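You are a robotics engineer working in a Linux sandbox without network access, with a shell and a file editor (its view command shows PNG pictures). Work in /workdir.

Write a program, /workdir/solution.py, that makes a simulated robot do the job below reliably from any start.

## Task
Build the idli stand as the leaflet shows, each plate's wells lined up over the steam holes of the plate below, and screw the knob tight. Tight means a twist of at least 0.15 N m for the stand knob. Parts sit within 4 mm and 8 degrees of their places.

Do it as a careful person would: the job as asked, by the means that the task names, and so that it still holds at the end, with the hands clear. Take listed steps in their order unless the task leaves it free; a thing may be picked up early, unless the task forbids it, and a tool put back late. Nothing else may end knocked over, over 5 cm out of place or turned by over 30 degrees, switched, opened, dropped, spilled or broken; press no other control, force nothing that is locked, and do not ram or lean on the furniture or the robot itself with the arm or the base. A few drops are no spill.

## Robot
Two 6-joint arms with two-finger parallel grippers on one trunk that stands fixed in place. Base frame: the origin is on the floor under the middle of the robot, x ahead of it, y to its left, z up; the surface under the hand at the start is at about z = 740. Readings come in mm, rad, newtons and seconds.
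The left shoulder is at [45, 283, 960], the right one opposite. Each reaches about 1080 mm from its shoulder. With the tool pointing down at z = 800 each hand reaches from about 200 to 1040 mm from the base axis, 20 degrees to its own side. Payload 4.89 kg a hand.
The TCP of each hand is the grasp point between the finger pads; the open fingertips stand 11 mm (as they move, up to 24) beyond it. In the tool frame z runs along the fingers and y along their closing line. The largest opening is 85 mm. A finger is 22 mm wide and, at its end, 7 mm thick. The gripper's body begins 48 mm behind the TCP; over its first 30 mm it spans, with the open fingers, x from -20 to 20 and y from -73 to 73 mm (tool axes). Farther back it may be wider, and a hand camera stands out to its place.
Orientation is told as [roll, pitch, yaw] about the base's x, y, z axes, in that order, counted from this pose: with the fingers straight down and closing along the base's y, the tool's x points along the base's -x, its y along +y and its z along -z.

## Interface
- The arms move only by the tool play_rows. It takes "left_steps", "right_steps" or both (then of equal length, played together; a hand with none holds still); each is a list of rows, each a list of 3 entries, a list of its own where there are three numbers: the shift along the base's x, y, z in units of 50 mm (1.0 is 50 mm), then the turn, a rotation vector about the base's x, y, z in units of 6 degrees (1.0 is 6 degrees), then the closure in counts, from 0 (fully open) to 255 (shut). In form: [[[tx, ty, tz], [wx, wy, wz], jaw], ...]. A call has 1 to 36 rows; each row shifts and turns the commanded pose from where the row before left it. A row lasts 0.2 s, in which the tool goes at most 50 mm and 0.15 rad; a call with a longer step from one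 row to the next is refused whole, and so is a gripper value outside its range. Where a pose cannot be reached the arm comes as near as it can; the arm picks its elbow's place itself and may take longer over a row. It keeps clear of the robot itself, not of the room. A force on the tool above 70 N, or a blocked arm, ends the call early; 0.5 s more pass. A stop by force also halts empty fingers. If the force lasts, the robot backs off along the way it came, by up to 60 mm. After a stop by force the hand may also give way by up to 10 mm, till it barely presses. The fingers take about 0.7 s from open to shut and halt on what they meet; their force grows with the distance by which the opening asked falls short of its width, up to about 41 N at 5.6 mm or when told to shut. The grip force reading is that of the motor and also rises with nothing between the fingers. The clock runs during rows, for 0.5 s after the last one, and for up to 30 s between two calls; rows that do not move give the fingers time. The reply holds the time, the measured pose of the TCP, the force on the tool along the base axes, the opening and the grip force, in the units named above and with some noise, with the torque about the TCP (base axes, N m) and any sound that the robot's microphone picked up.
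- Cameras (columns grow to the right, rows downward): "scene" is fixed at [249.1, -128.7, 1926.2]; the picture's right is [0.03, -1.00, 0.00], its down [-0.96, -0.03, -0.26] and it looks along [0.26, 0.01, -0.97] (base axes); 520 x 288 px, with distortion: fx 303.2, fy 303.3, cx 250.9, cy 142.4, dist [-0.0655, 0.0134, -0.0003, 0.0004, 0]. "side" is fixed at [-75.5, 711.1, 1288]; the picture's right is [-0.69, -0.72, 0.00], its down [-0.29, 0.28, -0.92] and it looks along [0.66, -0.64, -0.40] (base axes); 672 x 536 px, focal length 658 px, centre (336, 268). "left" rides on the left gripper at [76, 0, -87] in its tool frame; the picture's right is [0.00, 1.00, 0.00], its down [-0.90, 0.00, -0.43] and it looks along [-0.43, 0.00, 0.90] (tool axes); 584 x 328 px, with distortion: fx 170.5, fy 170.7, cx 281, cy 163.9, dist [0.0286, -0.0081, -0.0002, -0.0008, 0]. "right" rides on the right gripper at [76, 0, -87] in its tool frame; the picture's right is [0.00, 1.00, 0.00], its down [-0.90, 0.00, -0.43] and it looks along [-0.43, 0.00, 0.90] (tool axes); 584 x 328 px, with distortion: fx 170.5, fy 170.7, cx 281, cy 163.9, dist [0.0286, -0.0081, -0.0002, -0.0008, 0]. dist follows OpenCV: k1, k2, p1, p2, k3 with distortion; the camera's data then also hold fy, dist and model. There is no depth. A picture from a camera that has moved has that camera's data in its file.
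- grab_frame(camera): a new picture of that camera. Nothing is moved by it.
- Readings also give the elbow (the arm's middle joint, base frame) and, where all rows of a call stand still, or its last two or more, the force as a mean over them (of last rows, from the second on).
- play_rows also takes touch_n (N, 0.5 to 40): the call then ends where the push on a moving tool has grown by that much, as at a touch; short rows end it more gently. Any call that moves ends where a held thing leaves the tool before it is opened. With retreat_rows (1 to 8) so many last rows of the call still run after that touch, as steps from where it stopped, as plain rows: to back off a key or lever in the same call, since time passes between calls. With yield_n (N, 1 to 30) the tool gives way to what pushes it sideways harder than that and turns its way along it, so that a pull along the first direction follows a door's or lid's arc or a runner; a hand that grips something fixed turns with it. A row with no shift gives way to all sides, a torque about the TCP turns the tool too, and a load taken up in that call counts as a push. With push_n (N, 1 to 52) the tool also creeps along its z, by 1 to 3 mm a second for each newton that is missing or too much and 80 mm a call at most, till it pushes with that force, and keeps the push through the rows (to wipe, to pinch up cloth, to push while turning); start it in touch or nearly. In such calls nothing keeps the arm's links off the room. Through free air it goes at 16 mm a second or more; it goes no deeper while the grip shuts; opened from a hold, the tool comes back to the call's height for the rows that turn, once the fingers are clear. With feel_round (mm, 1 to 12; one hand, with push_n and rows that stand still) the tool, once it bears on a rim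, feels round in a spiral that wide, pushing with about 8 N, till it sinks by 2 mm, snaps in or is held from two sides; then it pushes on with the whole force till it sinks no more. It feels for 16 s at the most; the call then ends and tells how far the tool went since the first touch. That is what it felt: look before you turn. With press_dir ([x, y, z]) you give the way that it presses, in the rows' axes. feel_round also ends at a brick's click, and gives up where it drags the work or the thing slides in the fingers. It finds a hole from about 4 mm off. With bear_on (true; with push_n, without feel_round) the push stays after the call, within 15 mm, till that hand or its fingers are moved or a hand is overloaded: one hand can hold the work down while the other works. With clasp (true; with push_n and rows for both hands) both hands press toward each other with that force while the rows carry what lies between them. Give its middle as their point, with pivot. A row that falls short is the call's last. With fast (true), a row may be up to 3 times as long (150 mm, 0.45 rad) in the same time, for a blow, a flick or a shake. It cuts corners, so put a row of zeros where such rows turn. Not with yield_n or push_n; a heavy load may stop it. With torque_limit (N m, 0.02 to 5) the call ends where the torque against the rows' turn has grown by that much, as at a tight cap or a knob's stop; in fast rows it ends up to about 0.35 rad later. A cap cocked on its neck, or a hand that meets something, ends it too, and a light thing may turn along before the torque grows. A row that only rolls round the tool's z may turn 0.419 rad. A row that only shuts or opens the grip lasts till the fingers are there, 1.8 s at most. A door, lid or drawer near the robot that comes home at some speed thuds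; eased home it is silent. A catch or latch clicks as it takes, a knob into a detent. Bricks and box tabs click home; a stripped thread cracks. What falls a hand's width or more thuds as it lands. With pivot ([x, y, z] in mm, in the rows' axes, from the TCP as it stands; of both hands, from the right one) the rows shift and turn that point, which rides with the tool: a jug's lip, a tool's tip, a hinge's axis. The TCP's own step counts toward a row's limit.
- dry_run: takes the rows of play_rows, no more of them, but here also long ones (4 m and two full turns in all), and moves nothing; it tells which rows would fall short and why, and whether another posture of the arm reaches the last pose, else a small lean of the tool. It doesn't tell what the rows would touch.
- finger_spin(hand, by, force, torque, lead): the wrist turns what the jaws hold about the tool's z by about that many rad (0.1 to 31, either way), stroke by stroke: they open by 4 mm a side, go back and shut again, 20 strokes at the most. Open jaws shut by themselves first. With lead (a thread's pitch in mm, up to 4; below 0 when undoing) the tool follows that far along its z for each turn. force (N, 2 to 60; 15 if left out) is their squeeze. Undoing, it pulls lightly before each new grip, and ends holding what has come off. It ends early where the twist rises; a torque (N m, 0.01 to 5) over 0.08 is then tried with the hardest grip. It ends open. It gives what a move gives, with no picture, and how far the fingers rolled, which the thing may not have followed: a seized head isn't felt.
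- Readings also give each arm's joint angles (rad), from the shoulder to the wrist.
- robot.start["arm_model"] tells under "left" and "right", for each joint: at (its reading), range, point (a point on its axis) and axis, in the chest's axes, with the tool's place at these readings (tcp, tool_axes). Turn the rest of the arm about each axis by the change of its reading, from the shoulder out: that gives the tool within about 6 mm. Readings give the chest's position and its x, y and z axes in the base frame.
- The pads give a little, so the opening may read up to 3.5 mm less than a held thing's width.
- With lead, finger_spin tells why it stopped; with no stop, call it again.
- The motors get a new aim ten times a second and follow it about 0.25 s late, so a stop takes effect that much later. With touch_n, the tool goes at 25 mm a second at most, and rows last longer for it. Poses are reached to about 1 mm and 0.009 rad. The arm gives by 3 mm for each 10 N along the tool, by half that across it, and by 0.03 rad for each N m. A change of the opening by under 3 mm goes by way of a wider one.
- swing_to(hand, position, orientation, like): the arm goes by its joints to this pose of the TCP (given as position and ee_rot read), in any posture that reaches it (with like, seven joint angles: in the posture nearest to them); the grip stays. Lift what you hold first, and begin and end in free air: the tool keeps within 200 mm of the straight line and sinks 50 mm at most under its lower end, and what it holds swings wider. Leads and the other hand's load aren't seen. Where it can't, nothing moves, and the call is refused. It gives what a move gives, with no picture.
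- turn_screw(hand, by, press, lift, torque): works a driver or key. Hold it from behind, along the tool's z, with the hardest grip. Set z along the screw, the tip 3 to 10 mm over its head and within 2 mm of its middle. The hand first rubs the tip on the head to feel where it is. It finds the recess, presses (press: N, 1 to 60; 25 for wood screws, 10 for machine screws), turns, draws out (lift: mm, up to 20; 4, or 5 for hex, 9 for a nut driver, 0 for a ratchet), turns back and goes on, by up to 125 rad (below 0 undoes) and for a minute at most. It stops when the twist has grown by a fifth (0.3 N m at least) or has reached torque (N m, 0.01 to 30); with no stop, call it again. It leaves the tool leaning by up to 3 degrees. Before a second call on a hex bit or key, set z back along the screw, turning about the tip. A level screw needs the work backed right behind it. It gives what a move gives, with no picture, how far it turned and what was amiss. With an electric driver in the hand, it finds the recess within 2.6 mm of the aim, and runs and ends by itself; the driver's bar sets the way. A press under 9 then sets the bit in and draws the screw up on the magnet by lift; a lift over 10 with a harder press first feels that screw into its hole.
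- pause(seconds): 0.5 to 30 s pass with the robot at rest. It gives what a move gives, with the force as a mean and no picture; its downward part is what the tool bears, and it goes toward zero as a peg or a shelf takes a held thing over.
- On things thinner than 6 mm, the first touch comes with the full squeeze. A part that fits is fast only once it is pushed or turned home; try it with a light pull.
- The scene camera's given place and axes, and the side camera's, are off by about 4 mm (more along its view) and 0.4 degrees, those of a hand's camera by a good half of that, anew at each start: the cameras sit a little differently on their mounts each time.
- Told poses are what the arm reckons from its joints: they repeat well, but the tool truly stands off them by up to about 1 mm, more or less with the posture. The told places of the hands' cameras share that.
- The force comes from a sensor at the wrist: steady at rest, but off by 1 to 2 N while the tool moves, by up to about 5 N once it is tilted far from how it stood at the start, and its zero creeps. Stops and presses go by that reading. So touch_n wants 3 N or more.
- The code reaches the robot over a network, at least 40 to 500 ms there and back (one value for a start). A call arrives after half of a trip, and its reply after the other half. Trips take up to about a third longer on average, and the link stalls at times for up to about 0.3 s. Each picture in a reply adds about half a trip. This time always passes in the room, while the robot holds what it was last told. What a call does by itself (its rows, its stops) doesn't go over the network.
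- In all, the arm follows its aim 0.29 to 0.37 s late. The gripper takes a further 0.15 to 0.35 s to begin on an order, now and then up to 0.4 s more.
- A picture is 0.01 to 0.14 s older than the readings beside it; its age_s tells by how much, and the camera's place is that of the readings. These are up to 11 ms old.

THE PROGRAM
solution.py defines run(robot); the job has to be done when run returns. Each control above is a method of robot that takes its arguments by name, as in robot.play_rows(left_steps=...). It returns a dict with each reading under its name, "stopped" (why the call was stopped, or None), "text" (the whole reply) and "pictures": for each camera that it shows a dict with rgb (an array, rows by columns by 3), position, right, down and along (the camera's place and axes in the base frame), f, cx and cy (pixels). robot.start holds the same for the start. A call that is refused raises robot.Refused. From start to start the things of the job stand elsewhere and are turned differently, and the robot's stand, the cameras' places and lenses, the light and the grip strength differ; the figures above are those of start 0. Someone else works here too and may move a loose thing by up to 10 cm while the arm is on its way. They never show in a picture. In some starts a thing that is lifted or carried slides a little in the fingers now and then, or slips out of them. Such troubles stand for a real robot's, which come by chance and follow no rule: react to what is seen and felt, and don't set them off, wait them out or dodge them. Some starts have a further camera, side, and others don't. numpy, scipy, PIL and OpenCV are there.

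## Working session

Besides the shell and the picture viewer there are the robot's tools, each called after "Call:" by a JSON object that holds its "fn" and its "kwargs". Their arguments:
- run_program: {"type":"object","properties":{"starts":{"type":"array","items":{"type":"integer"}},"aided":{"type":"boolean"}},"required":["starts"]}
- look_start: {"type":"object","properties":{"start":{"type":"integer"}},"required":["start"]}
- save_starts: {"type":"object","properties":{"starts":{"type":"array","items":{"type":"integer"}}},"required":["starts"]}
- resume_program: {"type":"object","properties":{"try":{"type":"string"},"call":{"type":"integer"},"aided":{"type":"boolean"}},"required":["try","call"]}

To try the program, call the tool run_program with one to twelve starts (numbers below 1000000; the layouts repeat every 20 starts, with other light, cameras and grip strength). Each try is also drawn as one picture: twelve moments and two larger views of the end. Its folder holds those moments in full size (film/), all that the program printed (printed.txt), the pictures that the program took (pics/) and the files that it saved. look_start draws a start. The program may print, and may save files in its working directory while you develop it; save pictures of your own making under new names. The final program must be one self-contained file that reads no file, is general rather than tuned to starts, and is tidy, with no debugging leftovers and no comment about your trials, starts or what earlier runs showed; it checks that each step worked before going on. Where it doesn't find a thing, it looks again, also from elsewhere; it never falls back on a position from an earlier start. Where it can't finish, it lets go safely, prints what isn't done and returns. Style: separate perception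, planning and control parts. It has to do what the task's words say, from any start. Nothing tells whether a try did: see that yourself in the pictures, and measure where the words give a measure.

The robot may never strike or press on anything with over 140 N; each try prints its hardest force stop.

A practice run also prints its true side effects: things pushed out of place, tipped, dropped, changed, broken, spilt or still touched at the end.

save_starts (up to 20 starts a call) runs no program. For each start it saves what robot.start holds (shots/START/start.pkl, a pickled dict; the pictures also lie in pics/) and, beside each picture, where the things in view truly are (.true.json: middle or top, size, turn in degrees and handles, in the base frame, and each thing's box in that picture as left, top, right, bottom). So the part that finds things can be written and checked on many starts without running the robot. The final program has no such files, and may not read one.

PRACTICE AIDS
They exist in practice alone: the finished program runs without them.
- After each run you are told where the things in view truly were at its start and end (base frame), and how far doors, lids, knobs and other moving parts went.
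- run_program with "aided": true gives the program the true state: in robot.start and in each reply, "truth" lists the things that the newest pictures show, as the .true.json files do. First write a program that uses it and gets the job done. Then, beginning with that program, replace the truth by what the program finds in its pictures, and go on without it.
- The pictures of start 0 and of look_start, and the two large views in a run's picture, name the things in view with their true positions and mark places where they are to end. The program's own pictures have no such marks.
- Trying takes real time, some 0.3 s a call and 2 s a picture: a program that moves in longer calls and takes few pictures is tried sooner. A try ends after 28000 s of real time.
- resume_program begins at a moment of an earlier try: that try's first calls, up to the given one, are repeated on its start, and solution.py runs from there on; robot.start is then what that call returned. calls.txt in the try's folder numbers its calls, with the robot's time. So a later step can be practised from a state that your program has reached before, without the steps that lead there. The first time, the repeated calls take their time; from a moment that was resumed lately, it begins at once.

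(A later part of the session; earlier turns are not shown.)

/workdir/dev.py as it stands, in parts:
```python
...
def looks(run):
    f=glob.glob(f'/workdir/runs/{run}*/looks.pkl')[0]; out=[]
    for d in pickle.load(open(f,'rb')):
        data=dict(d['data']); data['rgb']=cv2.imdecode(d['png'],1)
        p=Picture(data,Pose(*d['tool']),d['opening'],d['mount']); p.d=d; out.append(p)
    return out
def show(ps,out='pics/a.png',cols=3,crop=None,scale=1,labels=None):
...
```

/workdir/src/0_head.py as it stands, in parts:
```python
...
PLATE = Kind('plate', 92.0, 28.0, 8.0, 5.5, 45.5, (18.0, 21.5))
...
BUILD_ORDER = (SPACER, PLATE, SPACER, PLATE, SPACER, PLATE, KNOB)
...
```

```bash
cd /workdir && cat src/2_planning.py src/3_control.py
```

```text
# ======================================================================================================
# Planning
# ======================================================================================================

SIDES = ('right', 'left')
MIRROR = {'right': np.array([1.0, 1.0, 1.0]), 'left': np.array([1.0, -1.0, 1.0])}
ARM_BASE = np.array([60.0, -420.0, 960.0])     # of the right arm; the left one is its mirror image
UPPER_ARM, FOREARM, WRIST_OFFSET, WRIST_LINK, TOOL_LENGTH = 425.0, 392.0, 134.0, 100.0, 242.0
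JOINT_RANGES = np.array([(-2.8, 2.8), (-1.5, 1.8), (0.3, 2.6), (-1.0, 4.6), (0.3, 2.8), (-2.9, 2.9)])
FINGERS_DOWN = np.diag([-1.0, 1.0, -1.0])
FINGERTIP = 24.6

# A leaning hand keeps its body beside the rod, so it can take a part all the way down to its seat.
LEAN = np.radians(30)
TRAVEL_HEIGHT = 200.0      # of the TCP over the table: every load then clears the rod
KNOB_GRIP_HEIGHT = 162.0   # of the upright hand that turns the knob
MOST_CROSSING = 330.0      # over the middle line, to keep clear of the resting arm
STROKE = 2.75              # the wrist rolls this far to either side
HEADINGS = np.radians(np.arange(-135, 136, 15))

# The hand with half open fingers as balls in the tool frame: x, y, z, radius.
HAND = np.array([(x, side * y, z, radius) for side in (-1, 1) for x, y, z, radius in (
    (6, 25, 19, 7), (-6, 25, 19, 7), (0, 27, 2, 13), (0, 30, -18, 16), (0, 48, -35, 20), (0, 52, -62, 24))]
    + [(0, 0, -75, 36), (0, 0, -110, 46), (0, 0, -150, 48), (0, 0, -195, 50), (0, 0, -242, 62),
       (45, 0, -105, 24), (80, 0, -93, 28)], float)
CARRIED_PLATE = np.array([(*(80 * unit(angle) + 14 * UP), 13) for angle in np.radians(np.arange(0, 360, 15))])


def tool_pose(position, heading, lean):
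    """The hand pointing down and leaning so that its fingers reach out along the heading."""
    return Pose(np.array(position, float), turn(heading * UP) @ turn([0, -lean, 0]) @ FINGERS_DOWN)


def grip_pose(kind, position, heading):
    return tool_pose(position - kind.grip_back * unit(heading) + kind.grip_height * UP, heading, LEAN)


def attitude(tool):
    """Roll, pitch and heading of a tool pose."""
    return Rotation.from_matrix(tool.axes @ FINGERS_DOWN).as_euler('xyz')


def easy_heading(side, position):
    """The heading at which the arm's last joint is in the middle of its range."""
    x, y, _ = position * MIRROR[side] - ARM_BASE
    return MIRROR[side][1] * (np.arctan2(y, x) - np.arcsin(min(1.0, WRIST_OFFSET / np.hypot(x, y))))


def joint_angles(side, tool):
    """The arm's six joint angles for a tool pose with the elbow up, or None if it is out of reach."""
    across, _, along = (tool.axes * MIRROR[side][:, None]).T
    wrist = tool.position * MIRROR[side] - TOOL_LENGTH * along - ARM_BASE
    radius = np.hypot(wrist[0], wrist[1])
    if radius < 1.5 * WRIST_OFFSET:
        return None
    pan = np.arctan2(wrist[1], wrist[0]) - np.arcsin(WRIST_OFFSET / radius)
    out, sideways = unit(pan), unit(pan + QUARTER)
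    link = np.cross(along, sideways)
    link /= np.linalg.norm(link)
    ahead, high = (wrist - WRIST_LINK * link) @ out, (wrist - WRIST_LINK * link)[2]
    cosine = (ahead ** 2 + high ** 2 - UPPER_ARM ** 2 - FOREARM ** 2) / (2 * UPPER_ARM * FOREARM)
    if abs(cosine) > 1:
        return None
    elbow = np.arccos(cosine)
    shoulder = np.arctan2(ahead, high) - np.arctan2(FOREARM * np.sin(elbow), UPPER_ARM + FOREARM * cosine)
    return np.array([pan, shoulder, elbow, shoulder + elbow + QUARTER - np.arctan2(link @ out, link[2]),
                     np.arccos(along @ sideways), np.arctan2(across @ np.cross(link, along), -across @ link)])


def joint_margin(side, tool):
    """How far the joints stay from their limits; below zero where the pose can't be had."""
    angles = joint_angles(side, tool)
    return -1.0 if angles is None else min((angles - JOINT_RANGES[:, 0]).min(), (JOINT_RANGES[:, 1] - angles).min())


@dataclass
class World:
    """What is known of the table and the things on it."""
    table_z: float = TABLE_GUESS
    bounds: tuple = (np.array([200.0, -800.0]), np.array([1200.0, 700.0]))
    leaflet: Pose = None
    stand: Part = None                            # its yaw is that of the first plate's wells
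    stack: list = field(default_factory=list)     # the kinds that are on the rod, from below
    loose: list = field(default_factory=list)

    def seat(self, level):
        """Where the part of this level rests on the rod."""
        kind = BUILD_ORDER[level]
        height = ROD_TOP - KNOB_FREE_FALL if kind is KNOB else FOOT.height + SPACER.height * level - kind.mouth
        return Pose.level([*self.stand.position[:2], self.table_z + height],
                          self.stand.pose.yaw + (QUARTER / 2 if level == 3 else 0))

    def top_plate_level(self):
        return max((level for level, kind in enumerate(self.stack) if kind is PLATE), default=None)

    def missing(self, kind):
        """How many parts of this kind are not accounted for."""
        return BUILD_ORDER.count(kind) - self.stack.count(kind) - sum(part.kind is kind for part in self.loose)

    def columns(self, without):
        """The things on the table as upright cylinders: x, y, radius, height."""
        found = [(*part.position[:2], part.kind.radius, part.kind.height)
                 for part in self.loose if part not in without]
        if self.stand is not None and self.stand not in without:
            axis, top = self.stand.position[:2], self.top_plate_level()
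            found.append((*axis, FOOT.radius, FOOT.height) if top is None else
                         (*axis, PLATE.radius, self.seat(top).position[2] - self.table_z + PLATE.height))
            found.append((*axis, KNOB.radius, ROD_TOP + 19) if KNOB in self.stack else (*axis, 3, ROD_TOP))
        return np.reshape(found, (-1, 4))

    def clearance(self, centres, radii, without=()):
        """The least distance between some balls and the things, the walls and the robot's chest."""
        columns = self.columns(without)
        outside = gap(centres[:, None], columns[None]) - columns[:, 2]
        above = centres[:, 2:] - self.table_z - columns[:, 3]
        distances = [*np.where((outside > 0) & (above > 0), np.hypot(outside, above), np.maximum(outside, above)).T,
                     self.bounds[1][0] - centres[:, 0], centres[:, 1] - self.bounds[0][1] + 150, centres[:, 0] - 130]
        if self.leaflet is not None:
            depth, along, height = self.leaflet.inverse().place(centres).T
            distances.append(np.max([np.abs(along) - LEAFLET_WIDTH / 2 - 15, height - LEAFLET_HEIGHT,
                                     height * np.sin(LEAFLET_LEAN) - (depth + 5) * np.cos(LEAFLET_LEAN)], axis=0))
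        return np.min(np.array(distances) - radii)

    def room(self, tool, plate=None, without=()):
        """The clearance of the hand, and of a plate that it holds in this pose in its tool frame."""
        centres, radii = tool.place(HAND[:, :3]), HAND[:, 3]
        if plate is not None:
            centres = np.vstack([centres, (tool @ plate).place(CARRIED_PLATE[:, :3])])
            radii = np.append(radii, CARRIED_PLATE[:, 3])
        return self.clearance(centres, radii, without)

    def is_free(self, position, radius, without=()):
        """Whether a disc at this position lies on the table and meets nothing."""
        on_table = np.all(self.bounds[0] + radius < position[:2]) and np.all(position[:2] < self.bounds[1] - radius)
        columns = self.columns(without)
        if not on_table or np.any(gap(columns, position) < columns[:, 2] + radius):
            return False
        if self.leaflet is None:
            return True
        depth, along, _ = self.leaflet.inverse().place(position)
        return depth < -radius or abs(along) > LEAFLET_WIDTH / 2 + 15 + radius

    def free_spots(self, near, radius, without=(), step=25):
        """Places on the table with this much room round them, the nearest first."""
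        spots = grid(600, step).reshape(-1, 3) + (*near[:2], self.table_z)
        return (spot for spot in spots[np.argsort(gap(spots, near))] if self.is_free(spot, radius, without))

    def supposing(self, **changes):
        return World(**{**vars(self), **changes})


def descent_cost(world, side, tool, without, plate=None):
    """How awkward it is to go straight down to a tool pose from the travel height; infinite if it can't be."""
    poses = [tool.at_height(z) for z in np.linspace(tool.position[2], world.table_z + TRAVEL_HEIGHT, 5)]
    margin = min(joint_margin(side, pose) for pose in (poses[0], poses[-1]))
    crossing = max(0.0, MIRROR[side][1] * tool.position[1])
    if margin < 0 or crossing > MOST_CROSSING:
        return np.inf
    room = min(world.room(pose, plate, without) for pose in poses)
    if room < 4:
        return np.inf
    twist = wrap(attitude(tool)[2] - easy_heading(side, tool.position))
    return 0.4 * twist ** 2 + 0.15 / (margin + 0.1) + 15 / min(room, 40) + crossing / 500


def grip_cost(world, side, kind, position, heading, without):
    tool = grip_pose(kind, position, heading)
    return descent_cost(world, side, tool, without, tool.inverse() @ Pose.level(position) if kind is PLATE else None)


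def grip_options(world, side, kind, position, without):
    """(cost, heading) for each way in which this arm can hold a part at this position."""
    options = [(grip_cost(world, side, kind, position, heading, without), heading)
               for heading in HEADINGS + easy_heading(side, position)]
    return sorted(option for option in options if np.isfinite(option[0]))


@dataclass(order=True)
class Transfer:
    """A way to take a part from where it is to a place."""
    cost: float
    side: str
    pick_heading: float
    put_heading: float


def plan_transfers(world, part, place, onto_stand):
    """The ways to take a part to a place, best first. A plate that goes onto the stand gets the place's yaw."""
    beside = (part, world.stand) if onto_stand else (part,)
    plans = []
    for side in SIDES:
        picks = grip_options(world, side, part.kind, part.position, (part,))
        if part.kind is PLATE and onto_stand:
            for cost, heading in picks:
                for put in heading + place.yaw - part.pose.yaw + QUARTER * np.arange(4):
                    total = cost + grip_cost(world, side, PLATE, place.position, put, beside)
                    plans += [Transfer(total, side, heading, put)] if np.isfinite(total) else []
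        elif picks:
            plans += [Transfer(cost + put_cost, side, heading, put)
                      for put_cost, put in grip_options(world, side, part.kind, place.position, beside)[:3]
                      for cost, heading in picks[:3]]
    return sorted(plans)


def can_be_fitted(world, part):
    """Whether one arm can bring this part onto the stand at whichever level takes its kind."""
    levels = [level for level, kind in enumerate(BUILD_ORDER) if kind is part.kind and level >= len(world.stack)]
    return all(plan_transfers(world.supposing(stack=list(BUILD_ORDER[:level])), part, world.seat(level), True)
               for level in levels)


def screwing_side(world):
    """The arm that can best roll its upright hand all round the knob, or None."""
    position = np.array([*world.stand.position[:2], world.table_z + KNOB_GRIP_HEIGHT])
    costs = {side: max(descent_cost(world, side, tool_pose(position, easy_heading(side, position) + roll, 0),
                                    (world.stand,)) for roll in np.linspace(-STROKE, STROKE, 9))
             for side in SIDES}
    best = min(costs, key=costs.get)
    return best if np.isfinite(costs[best]) else None


def stand_is_workable(world):
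    """Whether there is room for the plates where the stand is, and both arms can do their share there."""
    if not world.is_free(world.stand.position, PLATE.radius + 6, (world.stand,)) or screwing_side(world) is None:
        return False
    for part in world.loose:
        sides = [side for side in SIDES if grip_options(world, side, part.kind, part.position, (part, world.stand))]
        ends = [world.seat(level).position for level in (0, 6)]
        if sides and not any(all(len(grip_options(world, side, SPACER, end, (part, world.stand))) >= 3
                                 for end in ends) for side in sides):
            return False
    return True


def plan_stand_move(world):
    """The nearest workable place for the foot and the ways to take it there."""
    for spot in world.free_spots(world.stand.position, PLATE.radius + 15, (world.stand,), step=15):
        if gap(spot, world.stand.position) > 300:
            break
        place = Pose.level(spot, world.stand.pose.yaw)
        if stand_is_workable(world.supposing(stand=Part(FOOT, place))):
            plans = plan_transfers(world, world.stand, place, False)
            if plans:
                return place, [Transfer(plan.cost, plan.side, plan.pick_heading, plan.pick_heading) for plan in plans]
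    return None, []


def plan_staging(world, part):
    """The nearest free place from which a part can be fitted, and the ways to take it there."""
    others = [other for other in world.loose if other is not part]
    spots = world.free_spots(part.position, part.kind.radius + 40, (part,), step=50)
    for spot, _ in zip(spots, range(150)):
        place = Pose.level(spot, part.pose.yaw)
        if gap(spot, world.stand.position) > PLATE.radius + part.kind.radius + 70:
            plans = plan_transfers(world, part, place, False)
            moved = Part(part.kind, place)
            if plans and can_be_fitted(world.supposing(loose=others + [moved]), moved):
                return place, plans
    return None, []


def blend(side, start, goal, pace):
    """Evenly spaced poses from start (left out) to goal; the hand turns the way that its wrist allows."""
    ends = []
    for pose in (start, goal):
        angles, easy = attitude(pose), easy_heading(side, pose.position)
        ends.append([*pose.position, *angles[:2], easy + wrap(angles[2] - easy)])
    change = np.subtract(ends[1], ends[0])
    count = int(np.ceil(max(np.linalg.norm(change[:3]) / pace, np.abs(change[3:]).sum() / 0.14, 1e-6)))
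    return [Pose(row[:3], Rotation.from_euler('xyz', row[3:]).as_matrix() @ FINGERS_DOWN)
            for row in np.linspace(ends[0], ends[1], count + 1)[1:]]


def plan_route(world, side, start, goal, plate=None, pace=40.0):
    """Poses that lead through free air from one raised tool pose to another, or None."""
    middle = (start.position + goal.position) / 2
    home = np.array([520.0, -300.0, world.table_z + TRAVEL_HEIGHT + 60]) * MIRROR[side]
    lean = -attitude(start)[1]
    detours = [[]] + [[tool_pose(via, easy_heading(side, via), lean)]
                      for via in (middle - (80, 0, 0), middle + (80, 0, 0), middle - (160, 0, -60), home)]
    least = min(8, world.room(start, plate) - 1, world.room(goal, plate) - 1)
    for detour in detours:
        stops = [start, *detour, goal]
        route = [pose for a, b in zip(stops, stops[1:]) for pose in blend(side, a, b, pace)]
        if all(joint_margin(side, pose) > -0.1 and world.room(pose, plate) > least for pose in route):
            return route
    return None


def survey_poses(side, table_z, again):
    """Tool poses from which a hand's camera sees its half of the table."""
    rows = (-90, -520) if again else (-300,)
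    return [tool_pose(np.array([x, y, table_z + 330]) * MIRROR[side], 0, np.radians(lean))
            for y in rows for x, lean in ((450, -12), (580, 3), (660, 25))]


def resting_pose(side, table_z):
    return tool_pose(np.array([450, -560, table_z + 330]) * MIRROR[side], 0, 0)


def calibration_poses(world, side, plate):
    """Tool poses that show a plate from several sides and heights, as far as the arm can have them."""
    poses = []
    for roll, lean, ahead, rise in ((0, 0, 35, 60), (-1.5, 0, 45, 0), (-0.6, LEAN, -5, 0), (0.6, LEAN, -5, 0),
                                    (1.5, 0, 45, 0)):
        heading = easy_heading(side, plate.position) + roll
        tool = tool_pose(plate.position + ahead * unit(heading) + (TRAVEL_HEIGHT + rise) * UP, heading, lean)
        if joint_margin(side, tool) > 0.05 and world.room(tool) > 15:
            poses.append(tool)
    return poses


# ======================================================================================================
# Control
# ======================================================================================================

JAW_READY, JAW_WIDE, JAW_SHUT = 130, 110, 255


class Setback(Exception):
    """A step did not go as planned; it may be tried again after a new look."""


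class Arm:
    """One arm with its gripper and camera."""

    def __init__(self, robot, side):
        self.robot, self.side = robot, side
        self.mount = np.zeros(6)
        self.read(robot.start)
        self.aim = self.tool
        self.jaw = JAW_READY

    def read(self, reply):
        self.reply = reply
        self.tool = Pose(np.array(reply[f'{self.side}_position'], float),
                         Rotation.from_euler('xyz', reply[f'{self.side}_ee_rot']).as_matrix() @ FINGERS_DOWN)
        self.opening = reply[f'{self.side}_opening']
        self.twist = reply[f'{self.side}_moment'][2]

    @property
    def height(self):
        return self.tool.position[2]

    def look(self):
        data = self.robot.grab_frame(camera=self.side)['pictures'][self.side]
        return Picture(data, self.tool, self.opening, self.mount)

    def rows(self, poses):
        return [[((b.position - a.position) / 50).tolist(),
                 (Rotation.from_matrix(b.axes @ a.axes.T).as_rotvec(degrees=True) / 6).tolist(), self.jaw]
                for a, b in zip([self.aim, *poses], poses)]

    def would_reach(self, poses):
        """Whether the robot itself finds all these poses, one after the other, within reach."""
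        rows = self.rows([pose for a, b in zip([self.aim, *poses], poses)
                          for pose in (blend(self.side, a, b, 400)[::-6][::-1])])
        try:
            reply = self.robot.dry_run(**{f'{self.side}_steps': rows})
        except self.robot.Refused:
            return True
        return not any('fall short' in key for key in reply)

    def follow(self, poses, **options):
        """Plays a path; tells whether it was played to its end."""
        for first in range(0, len(poses), 36):
            chunk = poses[first:first + 36]
            self.read(self.robot.play_rows(**{f'{self.side}_steps': self.rows(chunk)}, **options))
            short = any('out of reach' in key for key in self.reply)
            self.aim = self.tool if short or self.reply['stopped'] or 'push_n' in options else chunk[-1]
            if short:
                raise Setback(f'the {self.side} arm fell short')
            if self.reply['stopped']:
                return False
        return True

    def run(self, poses):
        """Plays a path through free air and comes to rest at its end."""
        if not self.follow(poses + poses[-1:]):
            raise Setback(f"the {self.side} arm was stopped: {self.reply['stopped']}")

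    def move(self, *goals, pace=40.0):
        """Goes straight from pose to pose through free air."""
        self.run([pose for a, b in zip([self.aim, *goals], goals) for pose in blend(self.side, a, b, pace)])

    def trim(self):
        """Takes out what is left between the pose asked for and the pose reached."""
        goal = self.aim
        if gap(goal.position, self.tool.position) > 0.45 or np.abs(goal.axes - self.tool.axes).max() > 0.008:
            self.aim = self.tool
            self.move(goal)

    def lower(self, z, touch=3.5, pace=4.0):
        """Goes straight down to this height; tells whether something stopped it first."""
        return not self.follow(blend(self.side, self.aim, self.aim.at_height(z), pace), touch_n=touch)

    def feel_for_hole(self):
        self.follow([self.aim] * 3, push_n=8, feel_round=4, press_dir=[0, 0, -1])

    def set_jaw(self, jaw):
        self.jaw = jaw
        self.follow([self.aim])

    def holds(self, kind):
        return self.jaw == JAW_SHUT and kind.widths[0] <= self.opening <= kind.widths[1]

    def roll(self, angle, pace, **options):
        """Turns the upright hand about its own axis; tells whether it got all the way."""
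        steps = np.linspace(0, angle, int(np.ceil(abs(angle) / pace)) + 1)[1:]
        return self.follow([self.aim.nudged([0, 0, 0, 0, 0, -step]) for step in steps], **options)

    def roll_position(self):
        """How far the hand is turned anticlockwise from the middle of the wrist's range."""
        return wrap(attitude(self.tool)[2] - easy_heading(self.side, self.tool.position))
```

```bash
cd /workdir && cat src/4_job.py
```

```text
# ======================================================================================================
# The job
# ======================================================================================================

TIGHT_ENOUGH, TIGHT_AIM = 0.2, 0.35     # N m
MOST_SETBACKS = 25


class Unfinished(Exception):
    """The job can't be taken any further."""


@dataclass
class Load:
    """A part in a hand."""
    part: Part
    hold: Pose          # the part's pose in the tool frame
    heading: float      # at which it was picked
    picture: Picture    # taken as the fingers closed


class Builder:
    def __init__(self, robot):
        self.arms = {side: Arm(robot, side) for side in SIDES}
        self.world = World()
        self.arm = self.arms['right']     # the arm at work; the other one rests
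        self.load = None
        self.tight = False

    # ---- Getting about -------------------------------------------------------------------------------

    @property
    def travel_z(self):
        return self.world.table_z + TRAVEL_HEIGHT

    def rise(self):
        if self.arm.aim.position[2] < self.travel_z - 1:
            self.arm.move(self.arm.aim.at_height(self.travel_z), pace=30)

    def travel(self, goal):
        self.rise()
        plate = self.load.hold if self.load and self.load.part.kind is PLATE else None
        route = plan_route(self.world, self.arm.side, self.arm.aim, goal, plate)
        if route is None:
            raise Setback(f'no free way for the {self.arm.side} arm')
        self.arm.run(route)

    def rest(self):
        self.travel(resting_pose(self.arm.side, self.world.table_z))

    def use(self, side):
        if side != self.arm.side:
            self.rest()
            self.arm = self.arms[side]

    # ---- Looking -------------------------------------------------------------------------------------

    def survey(self):
        """Finds the table, the leaflet and all parts that are not on the stand."""
        world, pictures = self.world, []
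        for again in (False, True):
            for side in sorted(SIDES, key=lambda side: side != self.arm.side):
                self.use(side)
                for tool in survey_poses(side, world.table_z, again):
                    self.travel(tool)
                    pictures.append(self.arm.look())
            world.bounds, world.leaflet = map_room(pictures, world.table_z)
            if not world.stack:
                feet = self.sight(pictures, FOOT, 600)
                world.stand = Part(FOOT, Pose.level(feet[0])) if feet else None
            world.loose = []
            for kind in (PLATE, SPACER, KNOB):
                world.loose += [Part(kind, Pose.level(position))
                                for position in self.sight(pictures, kind, 600)[:world.missing(kind)]]
            if world.stand and not any(world.missing(kind) for kind in BUILD_ORDER):
                return
        lacking = [kind.name for kind in (PLATE, SPACER, KNOB) if world.missing(kind)] if world.stand else ['foot']
        raise Unfinished('not found: ' + ', '.join(lacking))

    def sight(self, pictures, kind, reach, centre=None):
        """Where the pictures show upright parts of a kind, the stand's own parts aside."""
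        world, sightings = self.world, []
        for picture in pictures:
            middle = picture.tool.position + (100, 0, 0) if centre is None else centre
            for sighting in sight_parts(picture, kind, np.array([*middle[:2], world.table_z]), reach):
                on_table = np.all(world.bounds[0] < sighting.position[:2]) and np.all(
                    sighting.position[:2] < world.bounds[1])
                if on_table and (kind is FOOT or world.stand is None or not self.is_stand(picture, sighting)):
                    sightings.append(sighting)
        return merge_sightings(sightings)

    def is_stand(self, picture, sighting):
        stand = self.world.stand
        if sighting.kind is PLATE:
            return gap(sighting.position, stand.position) < 150
        return hidden_by_rod(picture, sighting, stand.position)

    def refresh(self, picture, centre):
        """Takes note of loose parts near a point that are no longer where they were."""
        for kind in (PLATE, SPACER, KNOB):
            parts = [part for part in self.world.loose if part.kind is kind]
            seen = self.sight([picture], kind, 220, centre)
            near = max(12, kind.radius / 3)
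            astray = [part for part in parts if not any(gap(part.position, spot) < near for spot in seen)]
            for spot in seen:
                if astray and not any(gap(part.position, spot) < near for part in parts):
                    part = min(astray, key=lambda part: gap(part.position, spot))
                    if gap(part.position, spot) < 160:
                        part.pose = Pose.level(spot)
                        astray.remove(part)

    def locate(self, part, heading):
        """Looks at a part from above it and notes exactly where it is."""
        for _ in range(3):
            before = part.position
            self.travel(grip_pose(part.kind, before, heading).at_height(self.travel_z))
            picture = self.arm.look()
            if part is self.world.stand:
                self.find_stand(picture)
            else:
                self.refresh(picture, before)
                seen = [spot for spot in self.sight([picture], part.kind, 40, part.position)]
                pose = seen and measure(picture, part.kind, min(seen, key=lambda spot: gap(spot, part.position)))
                if not pose:
                    self.world.loose.remove(part)
                    raise Setback(f'a {part.kind.name} is not where it was')
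                part.pose = pose
            if gap(part.position, before) < 25:
                return
            if not np.isfinite(grip_cost(self.world, self.arm.side, part.kind, part.position, heading, (part,))):
                break
        raise Setback(f'a {part.kind.name} has been moved')

    def find_stand(self, picture):
        """Notes where the stand is, from its foot or from its top plate."""
        world = self.world
        level = world.top_plate_level()
        if level is None:
            feet = sight_parts(picture, FOOT, world.stand.position, 150)
            pose = feet and measure(picture, FOOT, max(feet, key=lambda sighting: sighting.score).position)
            yaw = pose and pose.yaw
        else:
            seat = world.seat(level)
            found = measure_plate(picture, seat) or measure_plate(picture, seat, reach=120)
            pose = found and abs(found[0].position[2] - seat.position[2]) < 5 and found[0]
            yaw = pose and world.stand.pose.yaw + wrap(pose.yaw - seat.yaw, QUARTER)
        if not pose:
            raise Setback('the stand is not where it was')
        world.stand.pose = Pose.level([*pose.position[:2], world.table_z], yaw)

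    def look_at_stand(self, heading):
        for _ in range(2):
            before = self.world.stand.position
            self.travel(grip_pose(SPACER, before, heading).at_height(self.travel_z))
            self.find_stand(self.arm.look())
            if gap(before, self.world.stand.position) < 25:
                return

    def calibrate(self, side):
        """Feels the table's height and learns from a plate's holes how this arm's camera sits."""
        world = self.world
        plates = [part for part in world.loose if part.kind is PLATE]
        plate = max(plates, key=lambda part: (len(calibration_poses(world, side, part)),
                                              -gap(part.position, (ARM_BASE + (550, 100, 0)) * MIRROR[side])))
        if len(calibration_poses(world, side, plate)) < 3:
            return
        self.use(side)
        table_z = self.feel_table(plate.position)
        for _ in range(2):
            views, poses = [], []
            for tool in calibration_poses(world, side, plate):
                self.travel(tool)
                picture = self.arm.look()
                if not views:
                    self.refresh(picture, plate.position)
                found = measure_plate(picture, poses[0] if poses else Pose.level([*plate.position[:2], table_z]))
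                if found:
                    poses.append(Pose.level([*found[0].position[:2], table_z], found[0].yaw))
                    views.append((picture, *found[1:]))
            if len(views) >= 3:
                mount, pose, error = calibrate(views, poses[0])
                if error < 0.6:
                    self.arm.mount, plate.pose = mount, pose.at_height(world.table_z)
                    return

    def feel_table(self, near):
        """Touches the bare table with the fingertips and takes its height from that."""
        world, arm = self.world, self.arm
        for spot in world.free_spots(near, 70):
            tool = tool_pose(spot + (FINGERTIP + 15) * UP, easy_heading(arm.side, spot), 0)
            if descent_cost(world, arm.side, tool, ()) < 1.2:
                break
        else:
            return world.table_z
        arm.jaw = JAW_SHUT
        self.travel(tool.at_height(self.travel_z))
        arm.move(tool)
        if arm.lower(tool.position[2] - 35, pace=2.5):
            world.table_z = arm.height - FINGERTIP
            for part in [world.stand, *world.loose]:
                part.pose = part.pose.at_height(world.table_z)
        arm.move(tool)
        arm.jaw = JAW_READY
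        return world.table_z

    # ---- Picking up and setting down -----------------------------------------------------------------

    def choose(self, plans, part, place):
        """The best of some transfers that the robot's own check allows. Its arm is then the one at work."""
        for side in dict.fromkeys(plan.side for plan in plans):
            self.use(side)
            for plan in [plan for plan in plans if plan.side == side][:6]:
                pick = grip_pose(part.kind, part.position, plan.pick_heading)
                put = grip_pose(part.kind, place.position, plan.put_heading)
                if self.arm.would_reach([pick.at_height(self.travel_z), pick, pick.at_height(self.travel_z),
                                         put.at_height(self.travel_z), put]):
                    return plan
        raise Setback(f'no arm can carry the {part.kind.name}')

    def pick(self, part, heading):
        """Grips a part that has just been located."""
        arm, kind = self.arm, part.kind
        grip = grip_pose(kind, part.position, heading)
        arm.jaw = JAW_WIDE if kind is KNOB else JAW_READY
        arm.move(grip.at_height(self.travel_z), grip.shifted(30 * UP), pace=35)
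        picture = arm.look()
        if kind is KNOB:
            there = any(gap(s.position, part.position) < 9 for s in sight_parts(picture, KNOB, part.position, 20))
        else:
            pose = measure(picture, kind, part.position)
            there = pose and gap(pose.position, part.position) < 4
        if not there:
            raise Setback(f'the {kind.name} is no longer under the hand')
        if arm.lower(grip.position[2], touch=4, pace=5):
            if arm.height > grip.position[2] + 3:
                raise Setback(f'the fingers met something over the {kind.name}')
            arm.move(arm.aim.shifted(0.8 * UP))
        arm.set_jaw(JAW_SHUT)
        if not arm.holds(kind):
            raise Setback(f'the fingers closed to {arm.opening} mm, which is no {kind.name}')
        hold = arm.tool.inverse() @ part.pose
        hold = hold.shifted([0, -hold.position[1], 0])
        self.load = Load(part, hold, heading, arm.look())
        if part in self.world.loose:
            self.world.loose.remove(part)
        if kind is PLATE:
            self.load.hold = self.held_plate(self.load.picture) or hold

    def held_plate(self, picture):
        found = measure_plate(picture, picture.tool @ self.load.hold, reach=8, firmness=IN_THE_HAND)
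        return found and picture.tool.inverse() @ found[0]

    def let_go(self):
        """Opens the fingers and takes the hand away, back and up."""
        arm = self.arm
        arm.set_jaw(JAW_WIDE if self.load and self.load.part.kind is KNOB else JAW_READY)
        self.load = None
        clear = arm.aim.shifted(15 * UP - 12 * unit(attitude(arm.aim)[2]))
        arm.move(clear, clear.at_height(max(self.travel_z, clear.position[2])), pace=30)

    def set_down(self, position, heading):
        """Stands the load on the table."""
        arm, load = self.arm, self.load
        tool = grip_pose(load.part.kind, position, heading)
        if load.part.kind is FOOT:
            arm.move(arm.aim.shifted(10 * UP), tool.shifted(10 * UP), pace=10)
        else:
            self.travel(tool.at_height(self.travel_z))
            arm.move(tool.shifted(18 * UP), pace=30)
        arm.lower(tool.position[2] - 5, pace=3)
        if not arm.holds(load.part.kind):
            raise Setback(f'the {load.part.kind.name} slipped out')
        load.part.pose = Pose.level(position, (arm.tool @ load.hold).yaw)
        if load.part.kind is not FOOT:
            self.world.loose.append(load.part)
        self.let_go()

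    def relocate(self, part, place, plans):
        plan = self.choose(plans, part, place)
        self.locate(part, plan.pick_heading)
        self.pick(part, plan.pick_heading)
        self.set_down(place.position, plan.put_heading)

    def make_room(self):
        """Moves the foot if the arms can't work at it, and parts that couldn't be fetched from where they are."""
        world = self.world
        if not world.stack and not stand_is_workable(world):
            place, plans = plan_stand_move(world)
            if not plans:
                raise Unfinished('there is no place for the stand within reach')
            print('moving the foot to where both arms can work at it')
            self.relocate(world.stand, place, plans)
        for part in list(world.loose):
            if not can_be_fitted(world, part):
                place, plans = plan_staging(world, part)
                if plans:
                    print(f'moving a {part.kind.name} to where it can be fetched')
                    self.relocate(part, place, plans)

    # ---- Building ------------------------------------------------------------------------------------

    def fit_next(self):
        """Brings the next part of the leaflet's order onto the rod."""
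        world = self.world
        level = len(world.stack)
        kind = BUILD_ORDER[level]
        for part in sorted((part for part in world.loose if part.kind is kind),
                           key=lambda part: gap(part.position, world.stand.position)):
            plans = plan_transfers(world, part, world.seat(level), True)
            if plans:
                break
        else:
            raise Setback(f'no {kind.name} can be fetched')
        plan = self.choose(plans, part, world.seat(level))
        if kind is PLATE:
            if self.stand_seen_by != plan.side:
                self.look_at_stand(plan.put_heading)
            self.locate(part, plan.pick_heading)
            plans = [other for other in plan_transfers(world, part, world.seat(level), True) if other.side == plan.side]
            plan = self.choose(plans, part, world.seat(level))
        if kind is not PLATE or abs(wrap(plan.pick_heading - attitude(self.arm.aim)[2])) > 0.05:
            self.locate(part, plan.pick_heading)
        self.pick(part, plan.pick_heading)
        self.travel(grip_pose(kind, world.stand.position, plan.put_heading).at_height(self.travel_z))
        self.check_before_threading()
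        self.thread(level, plan.put_heading)
        world.stack.append(kind)
        self.let_go()
        self.check_fitted(level, plan.put_heading)
        print(f'{kind.name} fitted, part {level + 1} of {len(BUILD_ORDER)}')

    stand_seen_by = None

    def check_before_threading(self):
        """Looks whether the load still sits in the fingers as it did, and where the stand is."""
        world, load = self.world, self.load
        if not self.arm.holds(load.part.kind):
            raise Setback(f'the {load.part.kind.name} slipped out')
        picture = self.arm.look()
        if load.part.kind is PLATE:
            hold = self.held_plate(picture)
            if not hold:
                raise Setback('the plate in the hand cannot be made out')
            slide = load.hold.inverse() @ hold
            if np.linalg.norm(slide.place(HUB) - HUB) > 3 or slide.tilt > 0.06:
                raise Setback('the plate has slid in the fingers')
            load.hold = hold
            picture.hide((picture.tool @ hold).place(circle(PLATE.radius + 2, RIM_TOP, np.arange(0, 6.3, 0.2))[0]))
            level = world.top_plate_level()
            kind, expected = (FOOT, world.stand.pose) if level is None else (PLATE, world.seat(level))
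            pose, fitting, _ = measure_outline(picture, kind, expected, (5, 3, 2))
            self.dbg = (pose.position - expected.position, fitting, _)
            if fitting < 0.4 or gap(pose.position, expected.position) > 5:
                self.stand_seen_by = None
                raise Setback('the stand is not where it was')
        else:
            self.find_stand(picture)

    def thread(self, level, heading):
        """Lowers the load over the rod until it rests on its seat."""
        world, arm, load = self.world, self.arm, self.load
        kind, seat = load.part.kind, world.seat(level)
        yaw = (grip_pose(kind, seat.position, heading) @ load.hold).yaw
        if kind is PLATE:
            yaw += wrap(seat.yaw - yaw, QUARTER)
        tool = Pose.level(seat.position, yaw) @ load.hold.inverse()
        seat_z = tool.position[2]
        entry_z = seat_z + world.table_z + ROD_TOP - seat.position[2] - kind.mouth
        arm.move(tool.at_height(self.travel_z), tool.at_height(entry_z + 7), pace=20)
        arm.trim()
        if arm.lower(max(entry_z - 14, seat_z - 5), touch=3, pace=2.5) and arm.height > entry_z - 5.5:
            self.stand_seen_by = None
            arm.feel_for_hole()
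            if arm.height > entry_z - 5.5:
                raise Setback(f'the {kind.name} did not find the rod')
        if arm.height > seat_z + 1.5:
            arm.lower(seat_z - 5, touch=4, pace=5)
        if not arm.holds(kind) or abs(arm.height - seat_z) > 3:
            raise Setback(f'the {kind.name} came to rest {arm.height - seat_z:.1f} mm over its seat')

    def check_fitted(self, level, heading):
        """Looks at the stand with the new part on it."""
        yaw = self.world.stand.pose.yaw
        self.find_stand(self.arm.look())
        self.stand_seen_by = self.arm.side
        self.dbg = np.degrees(wrap(self.world.stand.pose.yaw - yaw, QUARTER))

    def tighten(self):
        """Screws the knob down stroke by stroke, pressing on it so that the stand can't turn along."""
        world = self.world
        side = screwing_side(world)
        if side is None:
            raise Unfinished('the knob is out of reach')
        self.use(side)
        arm = self.arm
        arm.jaw = JAW_READY - 5
        easy = easy_heading(side, world.stand.position)
        self.travel(tool_pose(world.stand.position + (TRAVEL_HEIGHT + 60) * UP + 30 * unit(easy), easy, 0))
        self.find_stand(arm.look())
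        grip = world.stand.position + KNOB_GRIP_HEIGHT * UP
        arm.move(tool_pose(grip + 32 * UP, easy, 0))
        if arm.lower(grip[2], touch=4, pace=5):
            raise Setback('the fingers met the knob')
        turned = 0.0
        while turned < 70:
            arm.roll(STROKE - arm.roll_position(), 0.41)
            arm.set_jaw(JAW_SHUT)
            if not arm.holds(KNOB):
                raise Setback(f'the fingers closed to {arm.opening} mm, which is no knob')
            start, free_twist = arm.roll_position(), arm.twist
            pace, push = (0.25, 8) if turned < 26 else (0.08, 20)
            while arm.roll_position() > 0.3 - STROKE and not self.tight:
                angle = max(-STROKE - arm.roll_position(), -35.9 * pace)
                if not arm.roll(angle, pace, push_n=push, torque_limit=0.18):
                    self.tight = self.draw_tight(free_twist)
                    break
            turned += start - arm.roll_position()
            arm.set_jaw(JAW_READY - 5)
            if self.tight:
                print(f'knob tight after {turned / (2 * np.pi):.1f} turns')
                return self.rise()
            arm.aim = arm.tool
            arm.move(tool_pose([*arm.tool.position[:2], grip[2]], attitude(arm.tool)[2], 0))
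        raise Unfinished('the knob turns without getting tight')

    def draw_tight(self, free_twist):
        """Turns the seated knob on in small steps; tells whether it then holds the twist."""
        arm = self.arm
        for _ in range(6):
            arm.roll(-0.03, 0.01, push_n=30)
            if arm.twist - free_twist > TIGHT_AIM:
                break
        print(f'twist on the knob: {arm.twist - free_twist:.2f} N m')
        return arm.twist - free_twist > TIGHT_ENOUGH

    # ---- The whole -----------------------------------------------------------------------------------

    def recover(self):
        """Leaves the hand empty and raised after a setback."""
        arm, load = self.arm, self.load
        if load and arm.holds(load.part.kind):
            spot = next(self.world.free_spots(load.part.position, load.part.kind.radius + 10, (load.part,)))
            self.set_down(spot, load.heading)
        elif arm.height < self.travel_z - 1:
            self.let_go()
        else:
            self.load = None
            arm.set_jaw(JAW_READY)

    def step(self):
        world = self.world
        if world.stand is None or any(world.missing(kind) for kind in BUILD_ORDER):
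            self.survey()
        elif self.uncalibrated:
            self.calibrate(self.uncalibrated.pop())
        elif len(world.stack) < len(BUILD_ORDER):
            self.make_room()
            self.fit_next()
        else:
            self.tighten()

    def build(self):
        self.uncalibrated = list(SIDES)
        setbacks, upset = 0, False
        while not self.tight:
            try:
                if upset:
                    self.recover()
                upset = False
                self.step()
            except Setback as setback:
                print(f'setback: {setback}')
                setbacks, upset = setbacks + 1, True
                if setbacks > MOST_SETBACKS:
                    raise Unfinished('too many setbacks') from setback


def run(robot):
    builder = Builder(robot)
    try:
        builder.build()
        builder.rest()
        print('the stand is built and its knob is tight')
    except Unfinished as reason:
        print(f'not done: {reason}')
```

```bash
cd /workdir && cat t5.py; ls runs | tail -5; ls runs/012_start20; cat runs/012_start20/printed.txt | tail -30; python3 - <<'E'
from dev import *
for r in ('012_start20','012_start22'):
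    L=looks(r)
    print(r,[(i,p.d['side'][0],p.d['tag'].split('/')[-1][:9],p.d['load'][0][0] if p.d['load'] else '') for i,p in enumerate(L)][:75])
E
```

```text
from dev import *
for run in ('012_start20','012_start22'):
    A=looks(run)
    for i,p in enumerate(A):
        if p.d['tag'].endswith('locate') and A[i+1].d['tag'].endswith('pick') and BUILD_ORDER[p.d['level']] is SPACER:
            q=A[i+1]; h=attitude(q.tool)[2]; g=q.tool.position+9*unit(h); out=''
            for dz in (0,0.5,1,1.5):
                pos=np.r_[g[:2],p.d['table']+dz]
                a,b=measure(p,SPACER,pos),measure(q,SPACER,pos)
                out+=f' dz{dz}: {(b.position-a.position)@unit(h):.2f},{(b.position-a.position)@unit(h+QUARTER):.2f}'
            print(run,i,out)
ps=[]
for run in ('012_start20','012_start22'):
    ps+=[p for p in looks(run) if p.d['load'] and p.d['load'][0]!='plate' or p.d['tag'].endswith('pick') and p.opening<32 and BUILD_ORDER[p.d['level']] is not PLATE]
show(ps,cols=7,crop=(251,160,311,235),scale=4.2)
009_start0
010_start0
011_start0
012_start20
012_start22
calls.txt
film
film.png
log.txt
looks.pkl
pics
printed.txt
solution.py
spacer fitted, part 1 of 7
plate fitted, part 2 of 7
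spacer fitted, part 3 of 7
setback: the stand is not where it was
setback: the plate came to rest 55.8 mm over its seat
plate fitted, part 4 of 7
spacer fitted, part 5 of 7
setback: the stand is not where it was
setback: the stand is not where it was
setback: the stand is not where it was
setback: the stand is not where it was
setback: the stand is not where it was
setback: the stand is not where it was
setback: the stand is not where it was
plate fitted, part 6 of 7
setback: the knob is no longer under the hand
setback: the knob is no longer under the hand
setback: the knob is no longer under the hand
setback: the knob is no longer under the hand
setback: the knob is no longer under the hand
setback: the knob is no longer under the hand
knob fitted, part 7 of 7
twist on the knob: 0.23 N m
knob tight after 6.1 turns
the stand is built and its knob is tight
real s 1627 clock 841.0
012_start20 [(0, 'r', 'survey', ''), (1, 'r', 'survey', ''), (2, 'r', 'survey', ''), (3, 'l', 'survey', ''), (4, 'l', 'survey', ''), (5, 'l', 'survey', ''), (6, 'l', 'calibrate', ''), (7, 'l', 'calibrate', ''), (8, 'l', 'calibrate', ''), (9, 'l', 'calibrate', ''), (10, 'l', 'calibrate', ''), (11, 'r', 'calibrate', ''), (12, 'r', 'calibrate', ''), (13, 'r', 'calibrate', ''), (14, 'r', 'calibrate', ''), (15, 'r', 'calibrate', ''), (16, 'r', 'locate', ''), (17, 'r', 'pick', ''), (18, 'r', 'pick', ''), (19, 'r', 'check_bef', 's'), (20, 'r', 'check_fit', ''), (21, 'r', 'locate', ''), (22, 'r', 'pick', ''), (23, 'r', 'pick', ''), (24, 'r', 'check_bef', 'p'), (25, 'r', 'check_fit', ''), (26, 'r', 'locate', ''), (27, 'r', 'pick', ''), (28, 'r', 'pick', ''), (29, 'r', 'check_bef', 's'), (30, 'r', 'check_fit', ''), (31, 'l', 'fit_next', ''), (32, 'l', 'locate', ''), (33, 'l', 'locate', ''), (34, 'l', 'pick',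 ''), (35, 'l', 'pick', ''), (36, 'l', 'check_bef', 'p'), (37, 'l', 'fit_next', ''), (38, 'l', 'locate', ''), (39, 'l', 'pick', ''), (40, 'l', 'pick', ''), (41, 'l', 'check_bef', 'p'), (42, 'l', 'fit_next', ''), (43, 'l', 'locate', ''), (44, 'l', 'pick', ''), (45, 'l', 'pick', ''), (46, 'l', 'check_bef', 'p'), (47, 'l', 'check_fit', ''), (48, 'r', 'locate', ''), (49, 'r', 'pick', ''), (50, 'r', 'pick', ''), (51, 'r', 'check_bef', 's'), (52, 'r', 'check_fit', ''), (53, 'l', 'fit_next', ''), (54, 'l', 'locate', ''), (55, 'l', 'pick', ''), (56, 'l', 'pick', ''), (57, 'l', 'check_bef', 'p'), (58, 'l', 'fit_next', ''), (59, 'l', 'locate', ''), (60, 'l', 'pick', ''), (61, 'l', 'pick', ''), (62, 'l', 'check_bef', 'p'), (63, 'l', 'fit_next', ''), (64, 'l', 'locate', ''), (65, 'l', 'pick', ''), (66, 'l', 'pick', ''), (67, 'l', 'check_bef', 'p'), (68, 'l', 'fit_next', ''), (69, 'l', 'locate', ''), (70, 'l', 'pick', ''), (71, 'l', 'pick', ''), (72, 'l', 'check_bef', 'p'), (73, 'l', 'fit_next', ''), (74, 'l', 'locate', '')]
012_start22 [(0, 'r', 'survey', ''), (1, 'r', 'survey', ''), (2, 'r', 'survey', ''), (3, 'l', 'survey', ''), (4, 'l', 'survey', ''), (5, 'l', 'survey', ''), (6, 'l', 'calibrate', ''), (7, 'l', 'calibrate', ''), (8, 'l', 'calibrate', ''), (9, 'l', 'calibrate', ''), (10, 'l', 'calibrate', ''), (11, 'r', 'calibrate', ''), (12, 'r', 'calibrate', ''), (13, 'r', 'calibrate', ''), (14, 'r', 'calibrate', ''), (15, 'r', 'calibrate', ''), (16, 'r', 'locate', ''), (17, 'r', 'pick', ''), (18, 'r', 'pick', ''), (19, 'r', 'check_bef', 's'), (20, 'r', 'locate', ''), (21, 'r', 'pick', ''), (22, 'r', 'pick', ''), (23, 'r', 'check_bef', 's'), (24, 'r', 'check_fit', ''), (25, 'l', 'fit_next', ''), (26, 'l', 'locate', ''), (27, 'l', 'pick', ''), (28, 'l', 'pick', ''), (29, 'l', 'check_bef',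 'p'), (30, 'l', 'check_fit', ''), (31, 'r', 'locate', ''), (32, 'r', 'pick', ''), (33, 'r', 'pick', ''), (34, 'r', 'check_bef', 's'), (35, 'r', 'check_fit', ''), (36, 'r', 'locate', ''), (37, 'r', 'pick', ''), (38, 'r', 'pick', ''), (39, 'r', 'check_bef', 'p'), (40, 'r', 'fit_next', ''), (41, 'r', 'locate', ''), (42, 'r', 'pick', ''), (43, 'r', 'pick', ''), (44, 'r', 'check_bef', 'p'), (45, 'r', 'fit_next', ''), (46, 'r', 'locate', ''), (47, 'r', 'pick', ''), (48, 'r', 'pick', ''), (49, 'r', 'check_bef', 'p'), (50, 'r', 'fit_next', ''), (51, 'r', 'locate', ''), (52, 'r', 'pick', ''), (53, 'r', 'pick', ''), (54, 'r', 'check_bef', 'p'), (55, 'r', 'fit_next', ''), (56, 'r', 'locate', ''), (57, 'r', 'pick', ''), (58, 'r', 'pick', ''), (59, 'r', 'check_bef', 'p'), (60, 'r', 'fit_next', ''), (61, 'r', 'locate', ''), (62, 'r', 'pick', ''), (63, 'r', 'pick', ''), (64, 'r', 'check_bef', 'p'), (65, 'r', 'fit_next', ''), (66, 'r', 'locate', ''), (67, 'r', 'pick', ''), (68, 'r', 'pick', ''), (69, 'r', 'check_bef', 'p'), (70, 'r', 'fit_next', ''), (71, 'r', 'locate', ''), (72, 'r', 'pick', ''), (73, 'r', 'pick', ''), (74, 'r', 'check_bef', 'p')]
```

```bash
cd /workdir && cat > t5.py <<'E'
from dev import *
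ps=[]
for run in ('012_start20','012_start22'):
    ps+=[p for p in looks(run) if p.d['load'] and p.d['load'][0]!='plate' or p.d['tag'].endswith('pick') and p.d['opening']<32 and BUILD_ORDER[p.d['level']] is not PLATE]
print(len(ps))
show(ps,cols=7,crop=(241,160,321,250),scale=3.2)
E
python3 t5.py
```

```text
14
```

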